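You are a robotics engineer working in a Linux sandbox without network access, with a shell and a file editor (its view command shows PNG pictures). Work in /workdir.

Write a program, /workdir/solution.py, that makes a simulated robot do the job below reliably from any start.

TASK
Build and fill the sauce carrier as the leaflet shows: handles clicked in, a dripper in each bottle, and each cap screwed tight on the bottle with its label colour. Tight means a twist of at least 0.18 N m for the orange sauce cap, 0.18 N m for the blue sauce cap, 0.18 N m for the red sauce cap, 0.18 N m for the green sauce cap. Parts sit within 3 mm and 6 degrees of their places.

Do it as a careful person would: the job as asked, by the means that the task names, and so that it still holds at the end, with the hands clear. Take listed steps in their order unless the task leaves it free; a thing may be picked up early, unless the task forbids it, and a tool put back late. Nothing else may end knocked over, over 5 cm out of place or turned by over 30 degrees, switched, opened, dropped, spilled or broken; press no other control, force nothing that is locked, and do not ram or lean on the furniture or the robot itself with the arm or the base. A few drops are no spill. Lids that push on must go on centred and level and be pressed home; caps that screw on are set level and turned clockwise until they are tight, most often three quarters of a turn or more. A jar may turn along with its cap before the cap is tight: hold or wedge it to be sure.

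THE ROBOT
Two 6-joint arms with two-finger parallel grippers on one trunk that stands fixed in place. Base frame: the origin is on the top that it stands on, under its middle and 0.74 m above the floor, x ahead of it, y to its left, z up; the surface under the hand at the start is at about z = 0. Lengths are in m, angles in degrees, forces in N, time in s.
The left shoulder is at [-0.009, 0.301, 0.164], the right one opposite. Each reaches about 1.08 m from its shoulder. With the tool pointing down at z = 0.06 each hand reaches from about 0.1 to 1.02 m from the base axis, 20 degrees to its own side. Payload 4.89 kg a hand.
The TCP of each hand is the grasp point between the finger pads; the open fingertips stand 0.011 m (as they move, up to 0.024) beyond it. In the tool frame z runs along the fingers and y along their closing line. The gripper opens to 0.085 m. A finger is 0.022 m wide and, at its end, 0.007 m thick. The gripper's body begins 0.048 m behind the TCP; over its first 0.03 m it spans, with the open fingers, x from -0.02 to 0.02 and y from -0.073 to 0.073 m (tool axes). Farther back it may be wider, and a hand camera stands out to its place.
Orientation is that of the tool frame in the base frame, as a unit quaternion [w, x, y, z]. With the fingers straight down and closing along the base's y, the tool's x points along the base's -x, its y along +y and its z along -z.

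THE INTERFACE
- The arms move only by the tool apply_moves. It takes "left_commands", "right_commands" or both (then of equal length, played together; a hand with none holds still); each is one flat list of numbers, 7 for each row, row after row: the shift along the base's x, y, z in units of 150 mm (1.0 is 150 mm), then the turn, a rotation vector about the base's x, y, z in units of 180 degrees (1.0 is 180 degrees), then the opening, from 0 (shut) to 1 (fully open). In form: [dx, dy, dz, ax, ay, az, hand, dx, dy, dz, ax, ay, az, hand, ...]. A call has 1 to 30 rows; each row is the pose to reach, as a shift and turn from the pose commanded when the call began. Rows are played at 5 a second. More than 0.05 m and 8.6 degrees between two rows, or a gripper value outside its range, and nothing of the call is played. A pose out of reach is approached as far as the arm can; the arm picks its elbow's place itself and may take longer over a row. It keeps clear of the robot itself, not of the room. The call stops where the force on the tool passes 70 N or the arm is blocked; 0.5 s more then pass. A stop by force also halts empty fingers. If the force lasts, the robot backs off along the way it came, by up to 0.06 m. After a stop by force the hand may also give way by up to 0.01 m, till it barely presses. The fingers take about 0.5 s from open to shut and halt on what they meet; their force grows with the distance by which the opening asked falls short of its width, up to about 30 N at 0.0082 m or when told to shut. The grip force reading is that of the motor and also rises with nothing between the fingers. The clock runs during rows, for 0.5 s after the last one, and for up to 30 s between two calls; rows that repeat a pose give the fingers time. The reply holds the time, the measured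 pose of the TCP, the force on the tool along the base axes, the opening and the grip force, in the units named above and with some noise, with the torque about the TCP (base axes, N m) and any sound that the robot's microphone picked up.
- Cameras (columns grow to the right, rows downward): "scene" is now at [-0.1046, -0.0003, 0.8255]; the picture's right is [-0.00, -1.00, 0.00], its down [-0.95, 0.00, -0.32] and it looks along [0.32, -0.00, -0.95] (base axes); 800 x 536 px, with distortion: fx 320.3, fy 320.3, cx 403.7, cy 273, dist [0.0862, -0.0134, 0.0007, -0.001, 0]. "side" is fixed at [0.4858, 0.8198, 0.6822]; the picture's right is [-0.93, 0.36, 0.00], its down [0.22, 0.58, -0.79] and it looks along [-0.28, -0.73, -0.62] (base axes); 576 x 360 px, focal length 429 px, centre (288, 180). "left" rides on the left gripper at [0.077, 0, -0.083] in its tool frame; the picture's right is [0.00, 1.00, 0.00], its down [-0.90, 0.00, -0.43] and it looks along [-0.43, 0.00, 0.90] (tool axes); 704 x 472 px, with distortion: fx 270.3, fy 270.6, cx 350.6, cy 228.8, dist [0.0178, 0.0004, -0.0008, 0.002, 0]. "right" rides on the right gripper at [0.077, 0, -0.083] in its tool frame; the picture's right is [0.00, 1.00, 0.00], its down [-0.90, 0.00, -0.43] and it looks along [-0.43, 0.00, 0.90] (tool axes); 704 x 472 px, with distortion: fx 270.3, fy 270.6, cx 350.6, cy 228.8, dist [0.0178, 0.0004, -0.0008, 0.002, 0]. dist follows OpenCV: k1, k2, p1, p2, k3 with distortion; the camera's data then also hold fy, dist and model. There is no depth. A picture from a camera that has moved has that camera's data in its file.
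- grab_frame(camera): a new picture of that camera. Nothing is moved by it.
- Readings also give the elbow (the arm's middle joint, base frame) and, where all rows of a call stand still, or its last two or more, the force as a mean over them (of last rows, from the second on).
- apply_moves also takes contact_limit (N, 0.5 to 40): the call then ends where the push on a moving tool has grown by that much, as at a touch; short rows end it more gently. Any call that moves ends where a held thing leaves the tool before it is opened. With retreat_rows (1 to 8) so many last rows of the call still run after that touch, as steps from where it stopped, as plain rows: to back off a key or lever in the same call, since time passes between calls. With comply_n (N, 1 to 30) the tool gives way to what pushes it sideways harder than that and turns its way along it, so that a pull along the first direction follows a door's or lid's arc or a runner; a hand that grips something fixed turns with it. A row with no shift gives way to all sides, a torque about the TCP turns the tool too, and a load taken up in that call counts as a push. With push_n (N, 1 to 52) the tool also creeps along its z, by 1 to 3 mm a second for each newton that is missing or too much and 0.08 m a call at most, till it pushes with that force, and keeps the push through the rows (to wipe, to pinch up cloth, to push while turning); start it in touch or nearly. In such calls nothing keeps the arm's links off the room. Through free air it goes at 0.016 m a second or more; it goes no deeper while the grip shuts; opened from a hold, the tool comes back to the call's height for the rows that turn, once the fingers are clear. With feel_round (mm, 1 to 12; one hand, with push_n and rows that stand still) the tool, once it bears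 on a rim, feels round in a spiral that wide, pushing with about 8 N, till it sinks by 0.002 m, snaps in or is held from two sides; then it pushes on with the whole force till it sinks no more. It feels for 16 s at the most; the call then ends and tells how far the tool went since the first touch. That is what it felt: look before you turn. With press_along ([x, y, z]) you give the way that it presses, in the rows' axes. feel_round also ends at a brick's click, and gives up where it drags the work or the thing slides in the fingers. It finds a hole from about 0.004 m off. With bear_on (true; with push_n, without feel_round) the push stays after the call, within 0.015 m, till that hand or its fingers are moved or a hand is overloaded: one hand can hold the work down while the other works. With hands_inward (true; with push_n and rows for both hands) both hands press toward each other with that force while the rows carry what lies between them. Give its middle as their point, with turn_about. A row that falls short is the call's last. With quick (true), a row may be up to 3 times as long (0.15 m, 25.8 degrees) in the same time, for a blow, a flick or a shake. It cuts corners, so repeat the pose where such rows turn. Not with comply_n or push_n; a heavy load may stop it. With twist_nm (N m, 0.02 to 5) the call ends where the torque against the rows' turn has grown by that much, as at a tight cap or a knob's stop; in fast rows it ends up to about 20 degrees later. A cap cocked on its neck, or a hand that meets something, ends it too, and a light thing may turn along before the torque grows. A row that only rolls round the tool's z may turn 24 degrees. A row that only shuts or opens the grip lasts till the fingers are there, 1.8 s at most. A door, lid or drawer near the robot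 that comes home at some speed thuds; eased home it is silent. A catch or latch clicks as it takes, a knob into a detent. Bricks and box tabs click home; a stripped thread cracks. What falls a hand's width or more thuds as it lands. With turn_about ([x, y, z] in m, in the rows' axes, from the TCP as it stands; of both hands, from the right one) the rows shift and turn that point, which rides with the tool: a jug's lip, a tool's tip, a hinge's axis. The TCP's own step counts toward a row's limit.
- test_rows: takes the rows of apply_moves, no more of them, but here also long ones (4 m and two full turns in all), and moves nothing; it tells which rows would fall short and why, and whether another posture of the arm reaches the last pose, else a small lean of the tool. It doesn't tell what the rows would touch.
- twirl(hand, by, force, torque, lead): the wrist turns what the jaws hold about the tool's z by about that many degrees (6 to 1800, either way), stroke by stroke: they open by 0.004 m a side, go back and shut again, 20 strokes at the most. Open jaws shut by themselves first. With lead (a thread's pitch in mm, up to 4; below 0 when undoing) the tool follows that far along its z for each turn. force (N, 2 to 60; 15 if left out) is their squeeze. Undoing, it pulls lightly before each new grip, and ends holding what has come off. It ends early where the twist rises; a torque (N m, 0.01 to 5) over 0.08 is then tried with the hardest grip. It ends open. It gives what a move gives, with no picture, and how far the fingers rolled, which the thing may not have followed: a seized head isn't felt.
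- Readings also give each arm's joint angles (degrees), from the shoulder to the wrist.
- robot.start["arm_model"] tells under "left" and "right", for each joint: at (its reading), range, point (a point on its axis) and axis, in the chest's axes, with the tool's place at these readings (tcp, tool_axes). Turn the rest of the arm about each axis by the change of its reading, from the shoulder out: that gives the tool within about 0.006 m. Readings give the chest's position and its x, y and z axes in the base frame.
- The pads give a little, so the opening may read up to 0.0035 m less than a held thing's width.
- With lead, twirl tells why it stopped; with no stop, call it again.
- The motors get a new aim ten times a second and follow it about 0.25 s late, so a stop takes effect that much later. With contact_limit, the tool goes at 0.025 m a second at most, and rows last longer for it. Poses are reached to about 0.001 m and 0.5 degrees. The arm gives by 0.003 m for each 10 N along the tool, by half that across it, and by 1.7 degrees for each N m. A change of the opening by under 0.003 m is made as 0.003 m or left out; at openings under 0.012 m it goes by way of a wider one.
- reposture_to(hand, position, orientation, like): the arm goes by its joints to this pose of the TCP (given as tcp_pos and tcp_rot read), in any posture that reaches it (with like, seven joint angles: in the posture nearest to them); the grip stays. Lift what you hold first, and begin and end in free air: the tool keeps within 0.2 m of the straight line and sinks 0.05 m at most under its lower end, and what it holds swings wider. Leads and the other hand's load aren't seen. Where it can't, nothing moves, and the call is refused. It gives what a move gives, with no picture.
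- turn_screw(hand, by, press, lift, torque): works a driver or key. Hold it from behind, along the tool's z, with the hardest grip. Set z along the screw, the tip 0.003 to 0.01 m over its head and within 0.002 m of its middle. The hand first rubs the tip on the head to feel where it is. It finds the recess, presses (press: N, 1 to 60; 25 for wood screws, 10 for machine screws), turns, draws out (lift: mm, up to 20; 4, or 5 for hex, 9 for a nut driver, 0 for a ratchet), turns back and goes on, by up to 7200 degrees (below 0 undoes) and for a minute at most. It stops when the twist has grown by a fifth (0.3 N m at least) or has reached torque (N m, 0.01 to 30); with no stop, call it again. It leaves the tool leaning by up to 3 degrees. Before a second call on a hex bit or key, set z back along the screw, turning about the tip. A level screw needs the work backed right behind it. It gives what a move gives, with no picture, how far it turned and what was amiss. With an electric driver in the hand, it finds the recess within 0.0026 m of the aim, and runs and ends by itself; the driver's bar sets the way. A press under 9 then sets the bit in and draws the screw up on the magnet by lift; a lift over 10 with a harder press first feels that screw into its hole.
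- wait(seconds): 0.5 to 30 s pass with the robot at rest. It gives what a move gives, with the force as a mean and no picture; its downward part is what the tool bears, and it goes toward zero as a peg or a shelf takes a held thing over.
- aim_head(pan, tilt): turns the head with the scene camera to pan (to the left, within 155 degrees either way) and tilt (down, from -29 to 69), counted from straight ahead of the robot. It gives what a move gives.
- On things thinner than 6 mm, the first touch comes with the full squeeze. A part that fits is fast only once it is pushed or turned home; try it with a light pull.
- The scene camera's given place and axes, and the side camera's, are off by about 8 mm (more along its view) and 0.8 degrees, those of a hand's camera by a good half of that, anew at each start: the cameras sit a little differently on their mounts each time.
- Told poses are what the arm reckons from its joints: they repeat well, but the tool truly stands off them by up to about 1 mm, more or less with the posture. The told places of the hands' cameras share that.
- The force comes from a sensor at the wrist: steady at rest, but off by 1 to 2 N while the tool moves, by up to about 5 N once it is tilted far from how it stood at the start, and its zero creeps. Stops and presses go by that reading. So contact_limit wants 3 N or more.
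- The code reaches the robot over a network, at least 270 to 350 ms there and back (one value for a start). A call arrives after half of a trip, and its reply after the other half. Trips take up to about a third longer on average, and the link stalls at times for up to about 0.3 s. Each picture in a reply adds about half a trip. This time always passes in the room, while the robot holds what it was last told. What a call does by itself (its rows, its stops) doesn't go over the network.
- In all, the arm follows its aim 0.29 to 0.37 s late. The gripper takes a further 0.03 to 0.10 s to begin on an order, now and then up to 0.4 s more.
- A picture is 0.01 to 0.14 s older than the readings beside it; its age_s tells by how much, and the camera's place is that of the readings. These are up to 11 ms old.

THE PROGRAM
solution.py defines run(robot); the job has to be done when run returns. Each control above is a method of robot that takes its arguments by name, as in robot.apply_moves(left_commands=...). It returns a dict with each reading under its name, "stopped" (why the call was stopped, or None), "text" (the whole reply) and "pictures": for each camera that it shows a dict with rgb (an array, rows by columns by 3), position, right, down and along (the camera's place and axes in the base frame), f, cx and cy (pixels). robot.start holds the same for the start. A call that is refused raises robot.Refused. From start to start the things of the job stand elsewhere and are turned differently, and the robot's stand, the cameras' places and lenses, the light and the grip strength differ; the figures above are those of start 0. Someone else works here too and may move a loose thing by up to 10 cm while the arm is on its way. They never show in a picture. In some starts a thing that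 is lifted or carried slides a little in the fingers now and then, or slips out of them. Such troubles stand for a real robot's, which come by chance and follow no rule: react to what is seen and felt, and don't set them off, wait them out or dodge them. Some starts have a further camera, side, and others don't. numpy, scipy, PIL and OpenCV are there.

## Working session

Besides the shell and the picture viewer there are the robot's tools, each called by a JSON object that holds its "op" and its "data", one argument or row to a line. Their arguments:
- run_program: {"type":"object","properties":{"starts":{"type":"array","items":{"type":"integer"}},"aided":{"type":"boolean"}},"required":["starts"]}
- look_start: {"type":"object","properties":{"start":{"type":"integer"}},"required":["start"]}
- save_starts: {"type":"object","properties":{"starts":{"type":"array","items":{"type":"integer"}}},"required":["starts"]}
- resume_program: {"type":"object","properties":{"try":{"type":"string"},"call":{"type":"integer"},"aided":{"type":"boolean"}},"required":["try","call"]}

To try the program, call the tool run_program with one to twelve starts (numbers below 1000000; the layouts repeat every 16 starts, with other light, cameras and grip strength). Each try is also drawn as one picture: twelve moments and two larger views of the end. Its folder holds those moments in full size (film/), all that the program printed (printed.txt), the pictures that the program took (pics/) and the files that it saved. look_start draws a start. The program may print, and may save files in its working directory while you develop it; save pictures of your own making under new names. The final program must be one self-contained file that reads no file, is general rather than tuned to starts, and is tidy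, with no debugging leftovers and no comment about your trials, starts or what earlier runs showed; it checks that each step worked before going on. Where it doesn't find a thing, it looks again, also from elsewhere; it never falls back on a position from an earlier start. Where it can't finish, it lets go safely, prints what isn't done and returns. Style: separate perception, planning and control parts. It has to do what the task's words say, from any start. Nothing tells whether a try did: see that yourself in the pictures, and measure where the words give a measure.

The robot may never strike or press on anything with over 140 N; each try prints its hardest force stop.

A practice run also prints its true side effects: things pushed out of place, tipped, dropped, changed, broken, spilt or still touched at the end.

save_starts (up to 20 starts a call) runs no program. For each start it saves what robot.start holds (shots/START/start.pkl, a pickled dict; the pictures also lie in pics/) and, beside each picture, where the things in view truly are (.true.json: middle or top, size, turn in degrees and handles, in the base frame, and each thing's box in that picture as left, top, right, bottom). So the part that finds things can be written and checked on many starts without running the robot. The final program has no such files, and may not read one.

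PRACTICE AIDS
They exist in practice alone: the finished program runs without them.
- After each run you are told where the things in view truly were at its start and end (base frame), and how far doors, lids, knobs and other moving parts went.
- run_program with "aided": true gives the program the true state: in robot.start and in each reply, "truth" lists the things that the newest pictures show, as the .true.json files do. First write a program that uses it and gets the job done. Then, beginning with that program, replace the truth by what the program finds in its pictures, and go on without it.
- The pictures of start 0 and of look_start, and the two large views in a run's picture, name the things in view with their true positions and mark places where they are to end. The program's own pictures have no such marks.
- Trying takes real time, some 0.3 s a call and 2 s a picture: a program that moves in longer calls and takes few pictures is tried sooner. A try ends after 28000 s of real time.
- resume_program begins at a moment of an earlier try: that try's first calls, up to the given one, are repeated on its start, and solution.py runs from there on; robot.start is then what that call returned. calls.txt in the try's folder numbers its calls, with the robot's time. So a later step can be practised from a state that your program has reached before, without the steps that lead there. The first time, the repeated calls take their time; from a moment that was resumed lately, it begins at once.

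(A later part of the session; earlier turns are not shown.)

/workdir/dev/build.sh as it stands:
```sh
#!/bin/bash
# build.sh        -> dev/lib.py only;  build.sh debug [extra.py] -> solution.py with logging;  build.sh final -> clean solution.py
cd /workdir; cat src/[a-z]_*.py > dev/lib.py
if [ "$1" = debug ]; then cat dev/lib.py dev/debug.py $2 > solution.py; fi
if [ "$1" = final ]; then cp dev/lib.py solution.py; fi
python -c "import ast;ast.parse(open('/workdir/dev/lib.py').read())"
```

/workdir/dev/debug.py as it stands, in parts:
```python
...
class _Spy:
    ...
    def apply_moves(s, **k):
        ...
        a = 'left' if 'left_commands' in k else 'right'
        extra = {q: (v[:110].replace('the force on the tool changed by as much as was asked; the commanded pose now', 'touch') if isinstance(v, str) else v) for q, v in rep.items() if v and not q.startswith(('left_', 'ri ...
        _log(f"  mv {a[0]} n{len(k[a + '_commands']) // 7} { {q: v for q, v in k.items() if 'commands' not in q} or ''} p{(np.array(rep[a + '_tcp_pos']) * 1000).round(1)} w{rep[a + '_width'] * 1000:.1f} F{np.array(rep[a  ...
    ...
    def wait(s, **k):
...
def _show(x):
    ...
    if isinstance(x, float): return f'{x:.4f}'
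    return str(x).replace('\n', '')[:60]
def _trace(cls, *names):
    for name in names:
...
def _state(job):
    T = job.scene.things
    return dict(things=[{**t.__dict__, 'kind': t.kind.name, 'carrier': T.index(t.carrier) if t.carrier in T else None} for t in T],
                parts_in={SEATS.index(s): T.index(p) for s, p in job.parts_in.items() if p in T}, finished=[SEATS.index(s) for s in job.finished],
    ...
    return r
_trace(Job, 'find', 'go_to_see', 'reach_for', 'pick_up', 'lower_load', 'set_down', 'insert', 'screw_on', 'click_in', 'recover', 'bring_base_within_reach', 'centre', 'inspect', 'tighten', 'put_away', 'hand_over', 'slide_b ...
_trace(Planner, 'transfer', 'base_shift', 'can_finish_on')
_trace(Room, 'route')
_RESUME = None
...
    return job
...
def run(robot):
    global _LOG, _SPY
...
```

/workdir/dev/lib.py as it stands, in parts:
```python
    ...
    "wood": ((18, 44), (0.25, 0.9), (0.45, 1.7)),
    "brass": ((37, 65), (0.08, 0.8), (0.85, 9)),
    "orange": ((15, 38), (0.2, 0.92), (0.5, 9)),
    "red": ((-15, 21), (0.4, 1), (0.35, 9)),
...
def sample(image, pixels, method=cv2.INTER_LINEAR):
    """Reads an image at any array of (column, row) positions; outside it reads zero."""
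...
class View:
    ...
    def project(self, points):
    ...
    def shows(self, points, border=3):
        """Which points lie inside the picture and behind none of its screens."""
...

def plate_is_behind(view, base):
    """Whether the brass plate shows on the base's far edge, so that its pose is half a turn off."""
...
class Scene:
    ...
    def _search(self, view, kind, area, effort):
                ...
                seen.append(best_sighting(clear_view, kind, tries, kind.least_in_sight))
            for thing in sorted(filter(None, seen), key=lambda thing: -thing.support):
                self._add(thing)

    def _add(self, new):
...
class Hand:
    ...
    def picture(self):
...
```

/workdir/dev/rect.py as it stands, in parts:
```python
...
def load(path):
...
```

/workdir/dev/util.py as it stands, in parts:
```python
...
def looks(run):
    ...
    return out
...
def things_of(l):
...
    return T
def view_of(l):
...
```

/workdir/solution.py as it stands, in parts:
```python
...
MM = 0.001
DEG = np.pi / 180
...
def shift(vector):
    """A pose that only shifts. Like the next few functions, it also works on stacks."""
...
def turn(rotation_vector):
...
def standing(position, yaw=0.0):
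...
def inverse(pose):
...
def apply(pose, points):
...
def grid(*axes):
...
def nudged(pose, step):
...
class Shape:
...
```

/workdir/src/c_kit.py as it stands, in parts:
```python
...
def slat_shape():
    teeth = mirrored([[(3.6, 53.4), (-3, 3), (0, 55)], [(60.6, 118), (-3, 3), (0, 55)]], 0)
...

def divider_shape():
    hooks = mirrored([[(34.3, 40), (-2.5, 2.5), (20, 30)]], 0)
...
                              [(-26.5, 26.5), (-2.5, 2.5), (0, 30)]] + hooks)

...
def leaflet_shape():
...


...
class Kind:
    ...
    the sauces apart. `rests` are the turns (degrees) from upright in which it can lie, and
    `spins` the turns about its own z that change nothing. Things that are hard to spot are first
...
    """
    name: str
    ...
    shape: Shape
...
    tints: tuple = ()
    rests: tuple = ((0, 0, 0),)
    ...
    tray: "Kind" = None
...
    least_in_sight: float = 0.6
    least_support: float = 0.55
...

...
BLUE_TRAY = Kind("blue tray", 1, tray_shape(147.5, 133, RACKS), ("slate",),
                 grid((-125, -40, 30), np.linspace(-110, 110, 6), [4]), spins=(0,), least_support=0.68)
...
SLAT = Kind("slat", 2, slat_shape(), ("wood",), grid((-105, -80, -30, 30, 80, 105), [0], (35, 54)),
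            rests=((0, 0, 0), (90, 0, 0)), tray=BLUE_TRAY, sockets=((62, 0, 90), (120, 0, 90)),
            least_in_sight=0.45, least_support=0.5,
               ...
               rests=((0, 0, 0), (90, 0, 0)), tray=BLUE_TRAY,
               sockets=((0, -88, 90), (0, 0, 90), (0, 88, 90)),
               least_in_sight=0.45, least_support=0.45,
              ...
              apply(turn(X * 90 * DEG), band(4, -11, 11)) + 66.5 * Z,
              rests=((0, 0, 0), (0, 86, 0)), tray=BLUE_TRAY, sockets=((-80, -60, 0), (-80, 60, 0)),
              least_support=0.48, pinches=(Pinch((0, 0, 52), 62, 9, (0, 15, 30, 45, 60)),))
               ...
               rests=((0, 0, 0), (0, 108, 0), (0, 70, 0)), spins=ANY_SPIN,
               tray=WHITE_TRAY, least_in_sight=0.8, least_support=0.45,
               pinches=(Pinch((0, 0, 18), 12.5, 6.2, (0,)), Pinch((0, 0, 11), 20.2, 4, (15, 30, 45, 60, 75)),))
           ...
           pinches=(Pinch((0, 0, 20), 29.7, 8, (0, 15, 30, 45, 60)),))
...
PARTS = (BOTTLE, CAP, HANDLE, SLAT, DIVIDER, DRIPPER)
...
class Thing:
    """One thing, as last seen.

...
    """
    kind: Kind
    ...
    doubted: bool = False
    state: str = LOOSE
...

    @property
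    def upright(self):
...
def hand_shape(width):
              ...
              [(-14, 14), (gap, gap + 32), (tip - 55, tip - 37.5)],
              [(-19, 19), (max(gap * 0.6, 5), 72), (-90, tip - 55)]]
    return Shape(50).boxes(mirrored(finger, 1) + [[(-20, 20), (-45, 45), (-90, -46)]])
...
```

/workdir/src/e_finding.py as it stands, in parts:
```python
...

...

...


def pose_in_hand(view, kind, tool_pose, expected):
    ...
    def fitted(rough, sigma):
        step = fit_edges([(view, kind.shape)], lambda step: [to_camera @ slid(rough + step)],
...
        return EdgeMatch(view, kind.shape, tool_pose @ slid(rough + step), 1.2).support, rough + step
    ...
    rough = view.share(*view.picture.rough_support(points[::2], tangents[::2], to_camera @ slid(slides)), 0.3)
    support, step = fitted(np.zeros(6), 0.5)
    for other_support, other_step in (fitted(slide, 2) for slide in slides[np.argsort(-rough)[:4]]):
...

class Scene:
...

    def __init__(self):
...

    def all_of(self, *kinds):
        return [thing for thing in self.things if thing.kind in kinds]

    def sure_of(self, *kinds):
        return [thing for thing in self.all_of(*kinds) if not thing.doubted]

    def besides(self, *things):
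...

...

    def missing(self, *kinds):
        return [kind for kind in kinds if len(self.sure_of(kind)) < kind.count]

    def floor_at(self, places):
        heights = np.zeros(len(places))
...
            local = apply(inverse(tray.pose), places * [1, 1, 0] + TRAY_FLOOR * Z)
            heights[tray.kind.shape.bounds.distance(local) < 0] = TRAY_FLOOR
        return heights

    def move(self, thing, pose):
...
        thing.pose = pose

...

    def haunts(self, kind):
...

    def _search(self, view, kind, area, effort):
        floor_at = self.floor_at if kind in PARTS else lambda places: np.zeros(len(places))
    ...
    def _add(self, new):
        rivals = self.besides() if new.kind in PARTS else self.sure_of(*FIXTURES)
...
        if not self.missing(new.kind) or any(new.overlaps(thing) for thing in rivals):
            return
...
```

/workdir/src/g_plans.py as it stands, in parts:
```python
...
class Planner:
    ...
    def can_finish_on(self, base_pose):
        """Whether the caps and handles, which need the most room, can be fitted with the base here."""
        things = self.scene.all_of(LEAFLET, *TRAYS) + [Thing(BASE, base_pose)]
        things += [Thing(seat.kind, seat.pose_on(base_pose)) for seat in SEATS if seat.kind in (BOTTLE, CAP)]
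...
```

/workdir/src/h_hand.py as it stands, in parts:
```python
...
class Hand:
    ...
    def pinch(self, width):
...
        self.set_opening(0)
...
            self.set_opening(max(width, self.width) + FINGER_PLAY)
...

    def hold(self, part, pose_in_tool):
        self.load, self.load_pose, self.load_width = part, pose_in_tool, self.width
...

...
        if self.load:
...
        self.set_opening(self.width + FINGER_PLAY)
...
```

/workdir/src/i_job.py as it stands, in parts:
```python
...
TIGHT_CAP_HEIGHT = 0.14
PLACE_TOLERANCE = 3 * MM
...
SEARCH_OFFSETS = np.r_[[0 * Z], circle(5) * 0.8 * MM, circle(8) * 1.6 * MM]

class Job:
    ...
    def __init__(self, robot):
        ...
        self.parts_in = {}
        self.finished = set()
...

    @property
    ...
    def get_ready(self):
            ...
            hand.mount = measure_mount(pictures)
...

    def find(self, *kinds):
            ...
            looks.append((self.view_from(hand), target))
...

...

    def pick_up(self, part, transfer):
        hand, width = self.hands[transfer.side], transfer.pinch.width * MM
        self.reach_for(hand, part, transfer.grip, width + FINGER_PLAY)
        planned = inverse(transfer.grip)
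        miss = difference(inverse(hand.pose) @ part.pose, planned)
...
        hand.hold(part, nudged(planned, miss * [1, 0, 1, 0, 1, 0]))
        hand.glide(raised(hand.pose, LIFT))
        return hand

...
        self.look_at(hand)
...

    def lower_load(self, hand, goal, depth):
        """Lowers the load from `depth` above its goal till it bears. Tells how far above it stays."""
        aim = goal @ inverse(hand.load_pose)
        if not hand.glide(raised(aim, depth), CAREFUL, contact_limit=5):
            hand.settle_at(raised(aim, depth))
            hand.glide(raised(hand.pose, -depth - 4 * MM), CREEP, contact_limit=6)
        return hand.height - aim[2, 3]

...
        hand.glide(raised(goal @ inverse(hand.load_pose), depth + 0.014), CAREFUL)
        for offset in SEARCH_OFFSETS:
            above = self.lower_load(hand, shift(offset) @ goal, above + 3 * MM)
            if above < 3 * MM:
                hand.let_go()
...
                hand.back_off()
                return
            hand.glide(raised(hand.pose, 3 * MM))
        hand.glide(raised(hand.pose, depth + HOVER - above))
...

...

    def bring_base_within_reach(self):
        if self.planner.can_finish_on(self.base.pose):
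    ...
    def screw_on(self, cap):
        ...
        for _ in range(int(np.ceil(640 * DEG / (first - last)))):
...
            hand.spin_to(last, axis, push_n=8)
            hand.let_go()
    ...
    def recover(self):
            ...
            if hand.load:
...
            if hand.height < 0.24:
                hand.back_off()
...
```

View /workdir/pics/a.png

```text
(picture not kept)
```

```bash
cd /workdir
python - <<'E'
import re
def sub(path, old, new, count=1):
    s=open(path).read(); assert old in s, (path, old[:60]); open(path,'w').write(s.replace(old,new,count))
k='src/c_kit.py'
sub(k,'''    """The leaning sheet, with its origin in the middle of its lower edge."""
    shape = Shape(6).lines([(150, -214, 260), (0, -214, 0), (0, 214, 0), (150, 214, 260)])
    return shape.boxes([[(-0.05, 0.05), (-214, 214), (0, 305)]], turn(Y * 30 * DEG), creases=False)
''','''    """The room that the leaning leaflet takes, with its origin in the middle of its lower edge."""
    return Shape().boxes([[(0, 10), (-225, 225), (0, 305)]], turn(Y * 30 * DEG), creases=False)
''')
sub(k,'''    `spins` the turns about its own z that change nothing. Things that are hard to spot are first
    sought on their `tray`, at the `tray_places` (x, y, radius in mm). A thing counts as seen with
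    `least_in_sight` of its outline in sight, and `least_support` of that on edges.
''','''    `spins` the turns about its own z that change nothing. Things that are hard to spot are first
    sought on their `tray`, which may have `sockets` for them (x, y in mm, yaw in degrees). A thing
    counts as seen with `least_in_sight` of its outline in sight, and `least_support` of that on edges.
''')
sub(k,'''    colours: tuple
    skin: np.ndarray
''','''    colours: tuple = ()
    skin: np.ndarray = None
''')
sub(k,'    tray_places: tuple = ()\n','    sockets: tuple = ()\n')
sub(k,'''LEAFLET = Kind("leaflet", 1, leaflet_shape(), ("white",),
               apply(turn(Y * 30 * DEG), grid([0], np.linspace(-205, 205, 7), (5, 90, 180))),
               spins=(0,), least_support=0.86)
''','''LEAFLET = Kind("leaflet", 1, leaflet_shape())
''')
sub(k,'tray_places=((62, 0, 10), (120, 0, 10))','sockets=((62, 0, 90), (120, 0, 90))')
sub(k,'tray_places=((0, -88, 10), (0, 0, 10), (0, 88, 10))','sockets=((0, -88, 90), (0, 0, 90), (0, 88, 90))')
sub(k,'tray_places=((-80, -60, 10), (-80, 60, 10))','sockets=((-80, -60, 0), (-80, 60, 0))')
sub(k,'tray=WHITE_TRAY, tray_places=((0, 0, 160),), ','tray=WHITE_TRAY, ')
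sub(k,'FIXTURES = (LEAFLET, BLUE_TRAY, WHITE_TRAY, BASE)','TRAYS = (BLUE_TRAY, WHITE_TRAY)\nFIXTURES = TRAYS + (BASE,)')
sub(k,'''    """One thing, as last seen. `extent` tells how much outline that sighting rested on."""''',
'''    """One thing, as last seen.

    `extent` tells how much outline that sighting rested on. A thing that sits in a socket or a
    seat has a `carrier`, and goes along with it.
    """''')
sub(k,'''    state: str = LOOSE

''','''    state: str = LOOSE
    carrier: "Thing" = None

''')
sub(k,'(gap * 0.6, 72)','(max(gap * 0.6, 5), 72)')
sub(k,'return Shape(2.5).boxes([[(-118, 118), (-3, 3), (0, 30)]] + teeth)','return Shape(1.5).boxes([[(-118, 118), (-3, 3), (0, 30)]] + teeth)')
sub(k,'''    return Shape().boxes([[(-40, 40), (-2.5, 2.5), (30, 56)],
                          [(-26.5, 26.5), (-2.5, 2.5), (0, 30)]] + hooks)''','''    return Shape(1.25).boxes([[(-40, 40), (-2.5, 2.5), (30, 56)],
                              [(-26.5, 26.5), (-2.5, 2.5), (0, 30)]] + hooks)''')

e='src/e_finding.py'
s=open(e).read()
s=s[:s.index('class Scene:')]+'''class Scene:
    """What is known of the things on the table. `phantoms` are sightings that proved false."""

    def __init__(self):
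        self.things, self.phantoms = [], []

    def all_of(self, *kinds):
        return [thing for thing in self.things if thing.kind in kinds]

    def sure_of(self, *kinds):
        return [thing for thing in self.all_of(*kinds) if not thing.doubted]

    def besides(self, *things):
        return [thing for thing in self.things if not thing.doubted and thing not in things]

    def riders_of(self, carrier):
        return [thing for thing in self.things if thing.carrier is carrier]

    def missing(self, *kinds):
        return [kind for kind in kinds if len(self.sure_of(kind)) < kind.count]

    def floor_at(self, places):
        heights = np.zeros(len(places))
        for tray in self.all_of(*TRAYS):
            local = apply(inverse(tray.pose), places * [1, 1, 0] + TRAY_FLOOR * Z)
            heights[tray.kind.shape.bounds.distance(local) < 0] = TRAY_FLOOR
        return heights

    def move(self, thing, pose):
        """Notes a thing's new pose. What it carries goes along with it."""
        for rider in self.riders_of(thing):
            self.move(rider, pose @ inverse(thing.pose) @ rider.pose)
        thing.pose = pose

    def sockets_for(self, kind):
        """The poses of the tray's sockets for this kind that hold nothing known."""
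        poses = [tray.pose @ standing([x * MM, y * MM, TRAY_FLOOR], yaw * DEG)
                 for tray in self.all_of(kind.tray) for x, y, yaw in kind.sockets]
        return [pose for pose in poses if not any(map(Thing(kind, pose).overlaps, self.sure_of(kind)))]

    def haunts(self, kind):
        """The areas (middle, radius) where missing things of this kind are most likely."""
        lost = [(thing.middle, 0.13) for thing in self.all_of(kind) if thing.doubted]
        if len(self.all_of(kind)) == kind.count:
            return lost
        return lost + [(tray.middle, 0.16) for tray in self.all_of(kind.tray)]

    def update(self, view, sought=(), widen=0.0):
        """Checks the loose things that the view should show, and searches it for missing ones."""
        for kind in KINDS:
            for thing in self.all_of(kind):
                if thing.state == LOOSE:
                    self.check(view, thing)
            self._tell_sauces_apart(kind)
            if kind in sought and self.missing(kind):
                self._seek(view, kind, widen)
        for base in self.all_of(BASE):
            if not self.riders_of(base) and plate_is_behind(view, base):
                base.pose = base.pose @ turn(np.pi * Z)

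    def check(self, view, thing, close_up=False):
        """Corrects the thing's pose from the view, or marks it as doubted. True if it is seen."""
        view, pose, kind = view.past(self.besides(thing)), thing.pose, thing.kind
        distance = length(thing.middle - view.eye)
        in_sight = EdgeMatch(view, kind.shape, pose, 1).in_sight if distance < SIGHT else 0
        if in_sight < kind.least_in_sight and not close_up:
            return False
        stands_free = kind in PARTS and not thing.carrier
        sunk = stands_free * (self.floor_at(thing.middle[None])[0] - thing.corners[:, 2].min())
        tries = np.r_[[0 * Z], circle(4) * 3 * MM][:5 if close_up else 1] + sunk * Z
        seen = best_sighting(view, kind, shift(tries) @ pose, 0.15 if close_up else kind.least_in_sight, pose)
        if seen is None:
            in_plain_view = distance < 0.8 * SIGHT and in_sight > kind.least_in_sight + 0.15
            if thing.state == LOOSE and kind not in TRAYS:
                thing.doubted |= close_up or (in_plain_view and stands_free)
            return False
        if close_up or (not thing.carrier and (abs(sunk) > MM or seen.extent > 0.85 * thing.extent)):
            self.move(thing, seen.pose)
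            thing.tint, thing.extent = seen.tint, seen.extent
        thing.doubted = False
        return True

    def disbelieve(self, thing):
        """Notes that the fingers found nothing where this thing was seen."""
        self.phantoms.append(Thing(thing.kind, thing.pose))
        self.things.remove(thing)

    def _seek(self, view, kind, widen):
        for socket in self.sockets_for(kind):
            seen = sighting(view.past(self.besides()), kind, socket, kind.least_in_sight)
            if seen and length(seen.pose[:3, 3] - socket[:3, 3]) < 5 * MM:
                seen.pose, seen.carrier = socket, self.all_of(kind.tray)[0]
                self._add(seen)
        if widen or not kind.sockets or len(self.all_of(kind)) == kind.count:
            for middle, radius in self.haunts(kind):
                self._search(view, kind, (middle, radius + widen), THOROUGH_SEARCH)
        if kind.tray is None:
            self._search(view, kind, (view.eye, SIGHT), THOROUGH_SEARCH if widen else QUICK_SEARCH)
        if not self.missing(*TRAYS) and not self.all_of(LEAFLET):
            corners = np.vstack([tray.corners for tray in self.all_of(*TRAYS)])
            behind_trays = [corners[:, 0].max() + 0.015, (corners[:, 1].min() + corners[:, 1].max()) / 2, 0]
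            self.things.append(Thing(LEAFLET, shift(behind_trays)))

'''+s[s.index('    def _search(self, view'):]
open(e,'w').write(s)
sub(e,'''        rivals = [thing for thing in rivals if not (new.upright and thing.kind is new.kind.tray)]
''','''        rivals = [thing for thing in rivals if thing is not new.carrier]
        rivals += [phantom for phantom in self.phantoms if phantom.kind is new.kind]
''')
sub(e,'''def best_sighting(view, kind, poses, least_in_sight):
    seen = [sighting(view, kind, pose, least_in_sight) for pose in poses]
    return max(filter(None, seen), key=lambda thing: thing.support, default=None)
''','''def best_sighting(view, kind, poses, least_in_sight, expected=None):
    """The best of the sightings near these poses; being near an `expected` pose counts too."""
    def merit(thing):
        return thing.support - (0 if expected is None else 10 * length((thing.pose - expected)[:2, 3]))

    return max(filter(None, (sighting(view, kind, pose, least_in_sight) for pose in poses)), key=merit, default=None)
''')
sub(e,'''                         sigma * np.array([MM, 0.2 * MM, MM, 0.2 * DEG, DEG, 0]), (2.5, 1.4, 0.9))''',
'''                         [sigma * MM, 0.4 * MM, sigma * MM, 0.4 * DEG, sigma * DEG, 0.3 * DEG], (2.5, 1.4, 0.9))''')
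sub(e,'fitted(np.zeros(6), 0.3)','fitted(np.zeros(6), 0.5)')
g='src/g_plans.py'
sub(g,'self.scene.all_of(LEAFLET, BLUE_TRAY, WHITE_TRAY)','self.scene.all_of(LEAFLET, *TRAYS)')

j='src/i_job.py'
sub(j,'''            self.scene.update(self.view_from(hand))
''','''            self.scene.update(self.view_from(hand), KINDS)
''')
sub(j,'self.scene.update(looks[-1][0], widen=0.02 * max(len(looks) - 8, 0))','self.scene.update(looks[-1][0], kinds, widen=0.02 * max(len(looks) - 6, 0))')
s=open(j).read()
a=s.index('    def pick_up(self'); b=s.index('    def bring_base_within_reach')
s=s[:a]+'''    def pick_up(self, part, transfer):
        hand, width = self.hands[transfer.side], transfer.pinch.width * MM
        self.reach_for(hand, part, transfer.grip, width + FINGER_PLAY)
        planned = inverse(transfer.grip)
        miss = difference(inverse(hand.pose) @ part.pose, planned)
        if not hand.pinch(width):
            self.scene.disbelieve(part)
            raise Setback(f"the fingers did not close on the {part.kind.name}")
        hand.hold(part, nudged(planned, miss * [1, 0, 1, 0, 1, 0]))
        hand.glide(raised(hand.pose, LIFT))
        return hand

    def hover_over(self, hand, goal, depth, *landmarks):
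        """Carries the load to a little above the seat, `depth` deep, of its goal, and looks."""
        self.look_at(hand)
        self.go(hand, hand.posture_for(raised(goal @ inverse(hand.load_pose), depth + HOVER)))
        self.look_at(hand, *landmarks)

    def lower_load(self, hand, goal, depth):
        """Lowers the load from `depth` above its goal till it bears. Tells how far above it stays."""
        aim = goal @ inverse(hand.load_pose)
        if not hand.glide(raised(aim, depth), CAREFUL, contact_limit=5):
            hand.settle_at(raised(aim, depth))
            hand.glide(raised(hand.pose, -depth - 4 * MM), CREEP, contact_limit=6)
        return hand.height - aim[2, 3]

    def slide_in(self, hand, goal, depth, state=LOOSE, carrier=None):
        """Slides the load down to its goal. Where it bears on an edge, it is lifted and tried beside."""
        part, above = hand.load, depth
        hand.glide(raised(goal @ inverse(hand.load_pose), depth + 0.014), CAREFUL)
        for offset in SEARCH_OFFSETS:
            above = self.lower_load(hand, shift(offset) @ goal, above + 3 * MM)
            if above < 3 * MM:
                hand.let_go()
                part.pose, part.state, part.carrier = goal, state, carrier
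                hand.back_off()
                return
            hand.glide(raised(hand.pose, 3 * MM))
        hand.glide(raised(hand.pose, depth + HOVER - above))
        raise Setback(f"the {part.kind.name} does not go down into its place")

    def set_down(self, hand, spot, carrier=None):
        """Stands the load on a free spot, or in a socket of the carrier."""
        depth = SOCKET_DEPTH if carrier else 0.008
        self.hover_over(hand, spot, LIFT - HOVER)
        self.slide_in(hand, spot, depth, LOOSE, carrier)

    def support_of(self, seat):
        """The thing that takes the seat's part."""
        if seat.kind in (DRIPPER, CAP):
            return next(part for other, part in self.parts_in.items()
                        if other.kind is BOTTLE and other.sauce == seat.sauce)
        return self.base

    def goal_of(self, seat):
        goal, support = seat.pose_on(self.base.pose), self.support_of(seat)
        if support.kind is BOTTLE:
            goal[:2, 3] = support.pose[:2, 3]
        return goal

    def insert(self, hand, seat, spin):
        part, depth = hand.load, seat.depth * MM
        self.hover_over(hand, self.goal_of(seat) @ spin, depth, self.support_of(seat))
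        self.slide_in(hand, self.goal_of(seat) @ spin, depth, FITTED, self.support_of(seat))
        self.parts_in[seat] = part

    def bring(self, seats):
        """Takes a part one move nearer to one of these seats."""
        self.find(BASE, seats[0].kind)
        for seat, part in ((seat, part) for seat in seats for part in self.scene.things if seat.takes(part)):
            goal = self.goal_of(seat)
            transfer = self.planner.transfer(part, goal, seat.depth * MM + HOVER)
            if transfer:
                break
        else:
            raise Setback(f"no hand can bring the {seats[0]}")
        self.origin = part.pose, part.carrier
        hand = self.pick_up(part, transfer)
        if transfer.goal is goal:
            self.insert(hand, seat, transfer.spin)
        else:
            self.set_down(hand, transfer.goal @ transfer.spin)

'''+s[b:]
open(j,'w').write(s)
sub(j,'''                raise RuntimeError("recover with load")
''','''                self.set_down(hand, *self.origin)
''')
sub(j,'''        self.finished = set()
''','''        self.finished = set()
        self.origin = None
''')
sub(j,'PLACE_TOLERANCE = 3 * MM\n','PLACE_TOLERANCE = 3 * MM\nSOCKET_DEPTH = 0.018\n')
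sub(j,'''        hand.pinch(width)
        hand.glide(slide.goal''','''        if not hand.pinch(width):
            raise Setback("the fingers did not close on the base")
        hand.glide(slide.goal''')
sub(j,'''            hand.pinch(CAP_WIDTH)
''','''            if not hand.pinch(CAP_WIDTH):
                raise Setback("the fingers did not close on the cap")
''')
h='src/h_hand.py'
sub(h,'''        """Shuts the fingers on something of this width."""
        self.set_opening(0)
        if not max(width - 4.5 * MM, 0.4 * width) < self.width < width + 3 * MM:
            self.set_opening(max(width, self.width) + FINGER_PLAY)
            raise Setback("the fingers did not close on the part")
''','''        """Shuts the fingers on something of this width. If there is none, they open again."""
        self.set_opening(0)
        closed_on_it = max(width - 4.5 * MM, 0.4 * width) < self.width < width + 3 * MM
        if not closed_on_it:
            self.set_opening(max(width, self.width) + FINGER_PLAY)
        return closed_on_it
''')
sub(h,'        part.state = HELD\n','        part.state, part.carrier = HELD, None\n')
sub(h,'''    def let_go(self, state=LOOSE):
        if self.load:
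            self.load.state, self.load = state, None''','''    def let_go(self):
        if self.load:
            self.load.state, self.load = LOOSE, None''')
d='dev/debug.py'
sub(d,"'text', 'time', 'pict', 'truth'))}","'text', 'time', 'pict', 'truth')) and 'joints allow' not in q}")
sub(d,"(v[:110] if isinstance(v, str) else v)","(v[:110].replace('the force on the tool changed by as much as was asked; the commanded pose now', 'touch') if isinstance(v, str) else v)")
sub(d,"return str(x)[:60]","return str(x).replace('\\n', '')[:60]")
sub(d,"things=[{**t.__dict__, 'kind': t.kind.name} for t in T]","things=[{**t.__dict__, 'kind': t.kind.name, 'carrier': T.index(t.carrier) if t.carrier in T else None} for t in T]")
sub(d,"_RESUME = None\n",'''_RESUME = None
def _restore(spy):
    st = _RESUME; spy.n = st['n']
    spy.start = {**spy.wait(seconds=0.5), 'arm_model': {a: {'point': [h['shoulder']]} for a, h in st['hands'].items()}, 'chest position': [0, 0, 0]}
    job = Job(spy); KN = {k.name: k for k in KINDS + (LEAFLET,)}
    T = job.scene.things = [Thing(**{**t, 'kind': KN[t['kind']]}) for t in st['things']]
    for t in T: t.carrier = None if t.carrier is None else T[t.carrier]
    job.parts_in = {SEATS[s]: T[p] for s, p in st['parts_in'].items()}; job.finished = {SEATS[s] for s in st['finished']}
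    for a, h in st['hands'].items():
        H = job.hands[a]; H.mount, H.opening, H.load_pose, H.load_width = h['mount'], h['opening'], h['load_pose'], h['load_width']
        H.load = None if h['load'] is None else T[h['load']]
    job.get_ready = lambda: None
    return job
def _resume(spy): _restore(spy).run()
''')
sub(d,"'hand_over', 'slide_base')","'hand_over', 'slide_base', 'slide_in')")
u='dev/util.py'
sub(u,"KN={k.name:k for k in KINDS}\ndef things_of(l): return [Thing(**{**t,'kind':KN[t['kind']]}) for t in l['things'] if t['kind'] in KN]","""KN={k.name:k for k in KINDS+(LEAFLET,)}
def things_of(l):
    T=[Thing(**{**t,'kind':KN[t['kind']]}) for t in l['things']]
    for t in T: t.carrier=None if t.carrier is None else T[t.carrier]
    return T""")
E
cat > dev/sub.py <<'E'
def sub(path, old, new, count=1):
    path=path if '/' in path else __import__('glob').glob(f'/workdir/src/{path}_*.py')[0]
    s=open(path).read(); assert old in s, (path, old[:70]); open(path,'w').write(s.replace(old,new,count))
def between(path, a, b, new):
    """replace from marker a up to (not including) marker b; b=None -> end"""
    path=path if '/' in path else __import__('glob').glob(f'/workdir/src/{path}_*.py')[0]
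    s=open(path).read(); i=s.index(a); j=len(s) if b is None else s.index(b,i+1); open(path,'w').write(s[:i]+new+s[j:])
E
cat > dev/resume.sh <<'E'
#!/bin/bash
# resume.sh RUN_startS N [extra.py]: build solution.py that restores the state stored at look N
cd /workdir; python - "$1" "$2" <<'P'
import pickle,sys
f=open(f'/workdir/runs/{sys.argv[1]}/looks.pkl','rb')
while True:
    l=pickle.load(f)
    if l['n']==int(sys.argv[2]): break
l.pop('truth'); l.pop('frame')
open('/tmp/_res.py','w').write(f"_RESUME = _pk.loads({pickle.dumps(l)!r})\n")
P
cat $3 /dev/null >> /tmp/_res.py; dev/build.sh debug /tmp/_res.py
E
chmod +x dev/resume.sh; dev/build.sh debug; cat dev/t_scene.py; head -5 runs/015_start14/calls.txt; tail -2 runs/015_start14/calls.txt; tail -3 runs/015_start14/log.txt | cut -c1-100
```

```text
from util import *
for s in map(int,sys.argv[1:]):
    truth,V=dataset(s); T=true_things(truth); S=Scene(); ts=[]
    for v in V:
        t0=time.time(); S.update(v,KINDS); ts.append((round(time.time()-t0,1),len(S.besides())))
    print('start',s,ts,'missing',[k.name for k in S.missing(*KINDS)])
    out=[]
    for t in S.things:
        c=[o for o in T if o.kind is t.kind]
        if c:
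            o=min(c,key=lambda o:length(o.middle-t.middle)); d=(t.middle-o.middle)*1000
            if length(d[:2])<2.5 and o.sauce==t.sauce and not t.doubted and t.kind is not BASE: continue
            out.append(f'{t.kind.name} {t.sauce}/{o.sauce} d{d.round(1)} yaw{wrapped(yaw_of(t.pose)-yaw_of(o.pose))/DEG:.1f} s{t.support:.2f} up{t.pose[2,2]:.1f} {t.tint} {"DOUBT"*int(t.doubted)}')
        else: out.append(f'{t.kind.name} {(t.pose[:3,3]*1000).round()} {yaw_of(t.pose)/DEG:.1f} s{t.support:.2f}')
    print('   '+'\n   '.join(out))
1 0.2 s grab_frame
2 2.0 s apply_moves
3 2.4 s grab_frame
4 6.6 s apply_moves
5 6.9 s grab_frame
168 390.4 s apply_moves
169 392.5 s apply_moves
    raise RuntimeError("recover with load")
RuntimeError: recover with load
```

```bash
cd /workdir && python - <<'E'
import sys; sys.path.insert(0,'dev')
from sub import *
between('e','def plate_is_behind','class Scene','''def face_plate_forward(view, base):
    """Turns the base's pose so that its brass plate is on its -y side. False if no plate shows."""
    plate = grid(np.linspace(-35, 35, 9), (-43, -40), [13]) * MM
    strips = [apply(base.pose, plate * [1, sign, 1]) for sign in (1, -1)]
    front, back = (np.median(sample(view.picture.rgb, view.project(strip))[:, 1]) for strip in strips)
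    if back > front:
        base.pose = base.pose @ turn(np.pi * Z)
    return min(view.shows(strip).mean() for strip in strips) > 0.8 and max(front, back) > 1.2 * min(front, back)


''')
sub('e','''        for base in self.all_of(BASE):
            if not self.riders_of(base) and plate_is_behind(view, base):
                base.pose = base.pose @ turn(np.pi * Z)
''','')
sub('e','''key=lambda thing: -thing.support):
                self._add(thing)''','''key=lambda thing: -thing.support):
                if kind is not BASE or face_plate_forward(clear_view, thing):
                    self._add(thing)''')
sub('d','''    "brass": ((37, 65), (0.08, 0.8), (0.85, 9)),
''','')
E
dev/build.sh debug; cd dev; python t_scene.py 0 2 3 8 9 14
```

```text
start 0 [(2.2, 6), (2.3, 8), (2.4, 9), (2.6, 18), (2.9, 19), (5.7, 20), (2.8, 21)] missing ['bottle', 'dripper']
   blue tray [287. 297.   0.] -0.1 s0.79
   slat / d[ 0.7 -3.1 -0.5] yaw179.9 s0.74 up1.0 [0.35 0.5 ] 
   slat / d[ 0.7 -3.2 -0.5] yaw179.9 s0.78 up1.0 [0.4  0.59] 
   divider / d[ 0.5 -2.9  0. ] yaw179.9 s0.79 up1.0 [0.13 0.27] 
   divider / d[ 0.7 -2.9  0. ] yaw179.9 s0.68 up1.0 [0.18 0.31] 
   divider / d[ 0.9 -2.9  0. ] yaw179.9 s0.80 up1.0 [0.2  0.34] 
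   handle / d[ 0.6 -2.8 -0.1] yaw-0.1 s0.61 up1.0 [1.04 0.11] 
   handle / d[ 0.8 -2.8 -0.1] yaw-0.1 s0.70 up1.0 [0.96 0.09] 
   white tray [ 286. -284.    0.] 0.1 s0.83
   leaflet [451.  12.   0.] 0.0 s0.00
   base / d[ 1.5 -0.7  0. ] yaw-0.6 s0.77 up1.0 [0.25 0.18] 
   dripper / d[ 0.2 -0.5  0. ] yaw90.0 s0.51 up1.0 [0.02 0.05] DOUBT
   cap blue/green d[-58.6 -30.9   0. ] yaw90.0 s0.93 up1.0 [-0.21 -0.26] 
start 2 [(2.3, 6), (2.1, 8), (2.3, 10), (2.9, 20), (5.1, 18), (1.5, 23), (0.3, 23)] missing []
   blue tray [285. 900.   0.] 0.1 s0.79
   base / d[-0.9  0.4  0. ] yaw0.3 s0.79 up1.0 [0.27 0.24] 
   white tray [288. 315.   0.] -0.1 s0.75
   leaflet [450. 614.   0.] 0.0 s0.00
   cap blue/green d[ -71.1 -100.     0. ] yaw90.0 s0.85 up1.0 [-0.33 -0.32] 
start 3 [(2.3, 6), (2.4, 8), (2.5, 10), (4.6, 17), (5.3, 19), (6.3, 21), (3.3, 22)] missing ['dripper']
   blue tray [335. 447.   0.] 0.1 s0.77
   divider / d[-0.1 -2.5 -0. ] yaw-179.9 s0.77 up1.0 [0.17 0.28] 
   divider / d[-0.2 -2.5 -0. ] yaw-179.9 s0.59 up1.0 [0.2  0.32] 
   divider / d[-0.3 -2.5 -0. ] yaw-179.9 s0.74 up1.0 [0.21 0.36] 
   handle / d[-0.1 -2.6 -0.1] yaw0.1 s0.64 up1.0 [1.  0.1] 
   handle / d[-0.3 -2.6 -0.1] yaw0.1 s0.69 up1.0 [1.   0.09] 
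   base / d[-0.9  0.8  0. ] yaw0.6 s0.74 up1.0 [0.28 0.21] 
   white tray [ 336. -134.    0.] 0.1 s0.83
   leaflet [500. 163.   0.] 0.0 s0.00
   cap blue/green d[-74.8 -34.9   0. ] yaw90.0 s0.90 up1.0 [-0.22 -0.26] 
start 8 [(2.6, 7), (1.7, 9), (2.1, 11), (2.1, 19), (5.4, 21), (2.8, 22), (0.3, 23)] missing []
   blue tray [334. 550.   0.] 0.1 s0.80
   base / d[-0.7  1.3 -0. ] yaw-0.5 s0.79 up1.0 [0.2  0.17] 
   white tray [336. -36.   0.] -180.0 s0.83
   leaflet [501. 264.   0.] 0.0 s0.00
   cap blue/green d[-187.9   51.8   -4. ] yaw90.0 s0.93 up1.0 [-0.38 -0.38] 
start 9 [(2.4, 6), (2.1, 8), (2.5, 10), (2.0, 18), (1.1, 20), (1.1, 23), (0.3, 23)] missing []
   blue tray [335. 851.   0.] 0.0 s0.79
   base / d[-0.4  0.2  0. ] yaw-0.2 s0.81 up1.0 [0.27 0.23] 
   white tray [337. 266.   0.] -0.2 s0.85
   leaflet [501. 565.   0.] 0.0 s0.00
   cap blue/green d[-82.8 -37.2   0. ] yaw90.0 s0.91 up1.0 [-0.29 -0.29] 
start 14 [(2.6, 7), (1.7, 9), (1.9, 10), (2.0, 19), (5.1, 19), (5.4, 22), (0.3, 23)] missing []
   blue tray [336. 449.   0.] 0.0 s0.81
   base / d[1.5 1.1 0. ] yaw0.0 s0.79 up1.0 [0.23 0.16] 
   white tray [ 338. -135.    0.] 180.0 s0.82
   leaflet [501. 164.   0.] 0.0 s0.00
   cap blue/green d[-158.6   -1.7   -4. ] yaw90.0 s0.89 up1.0 [-0.34 -0.38] 
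```

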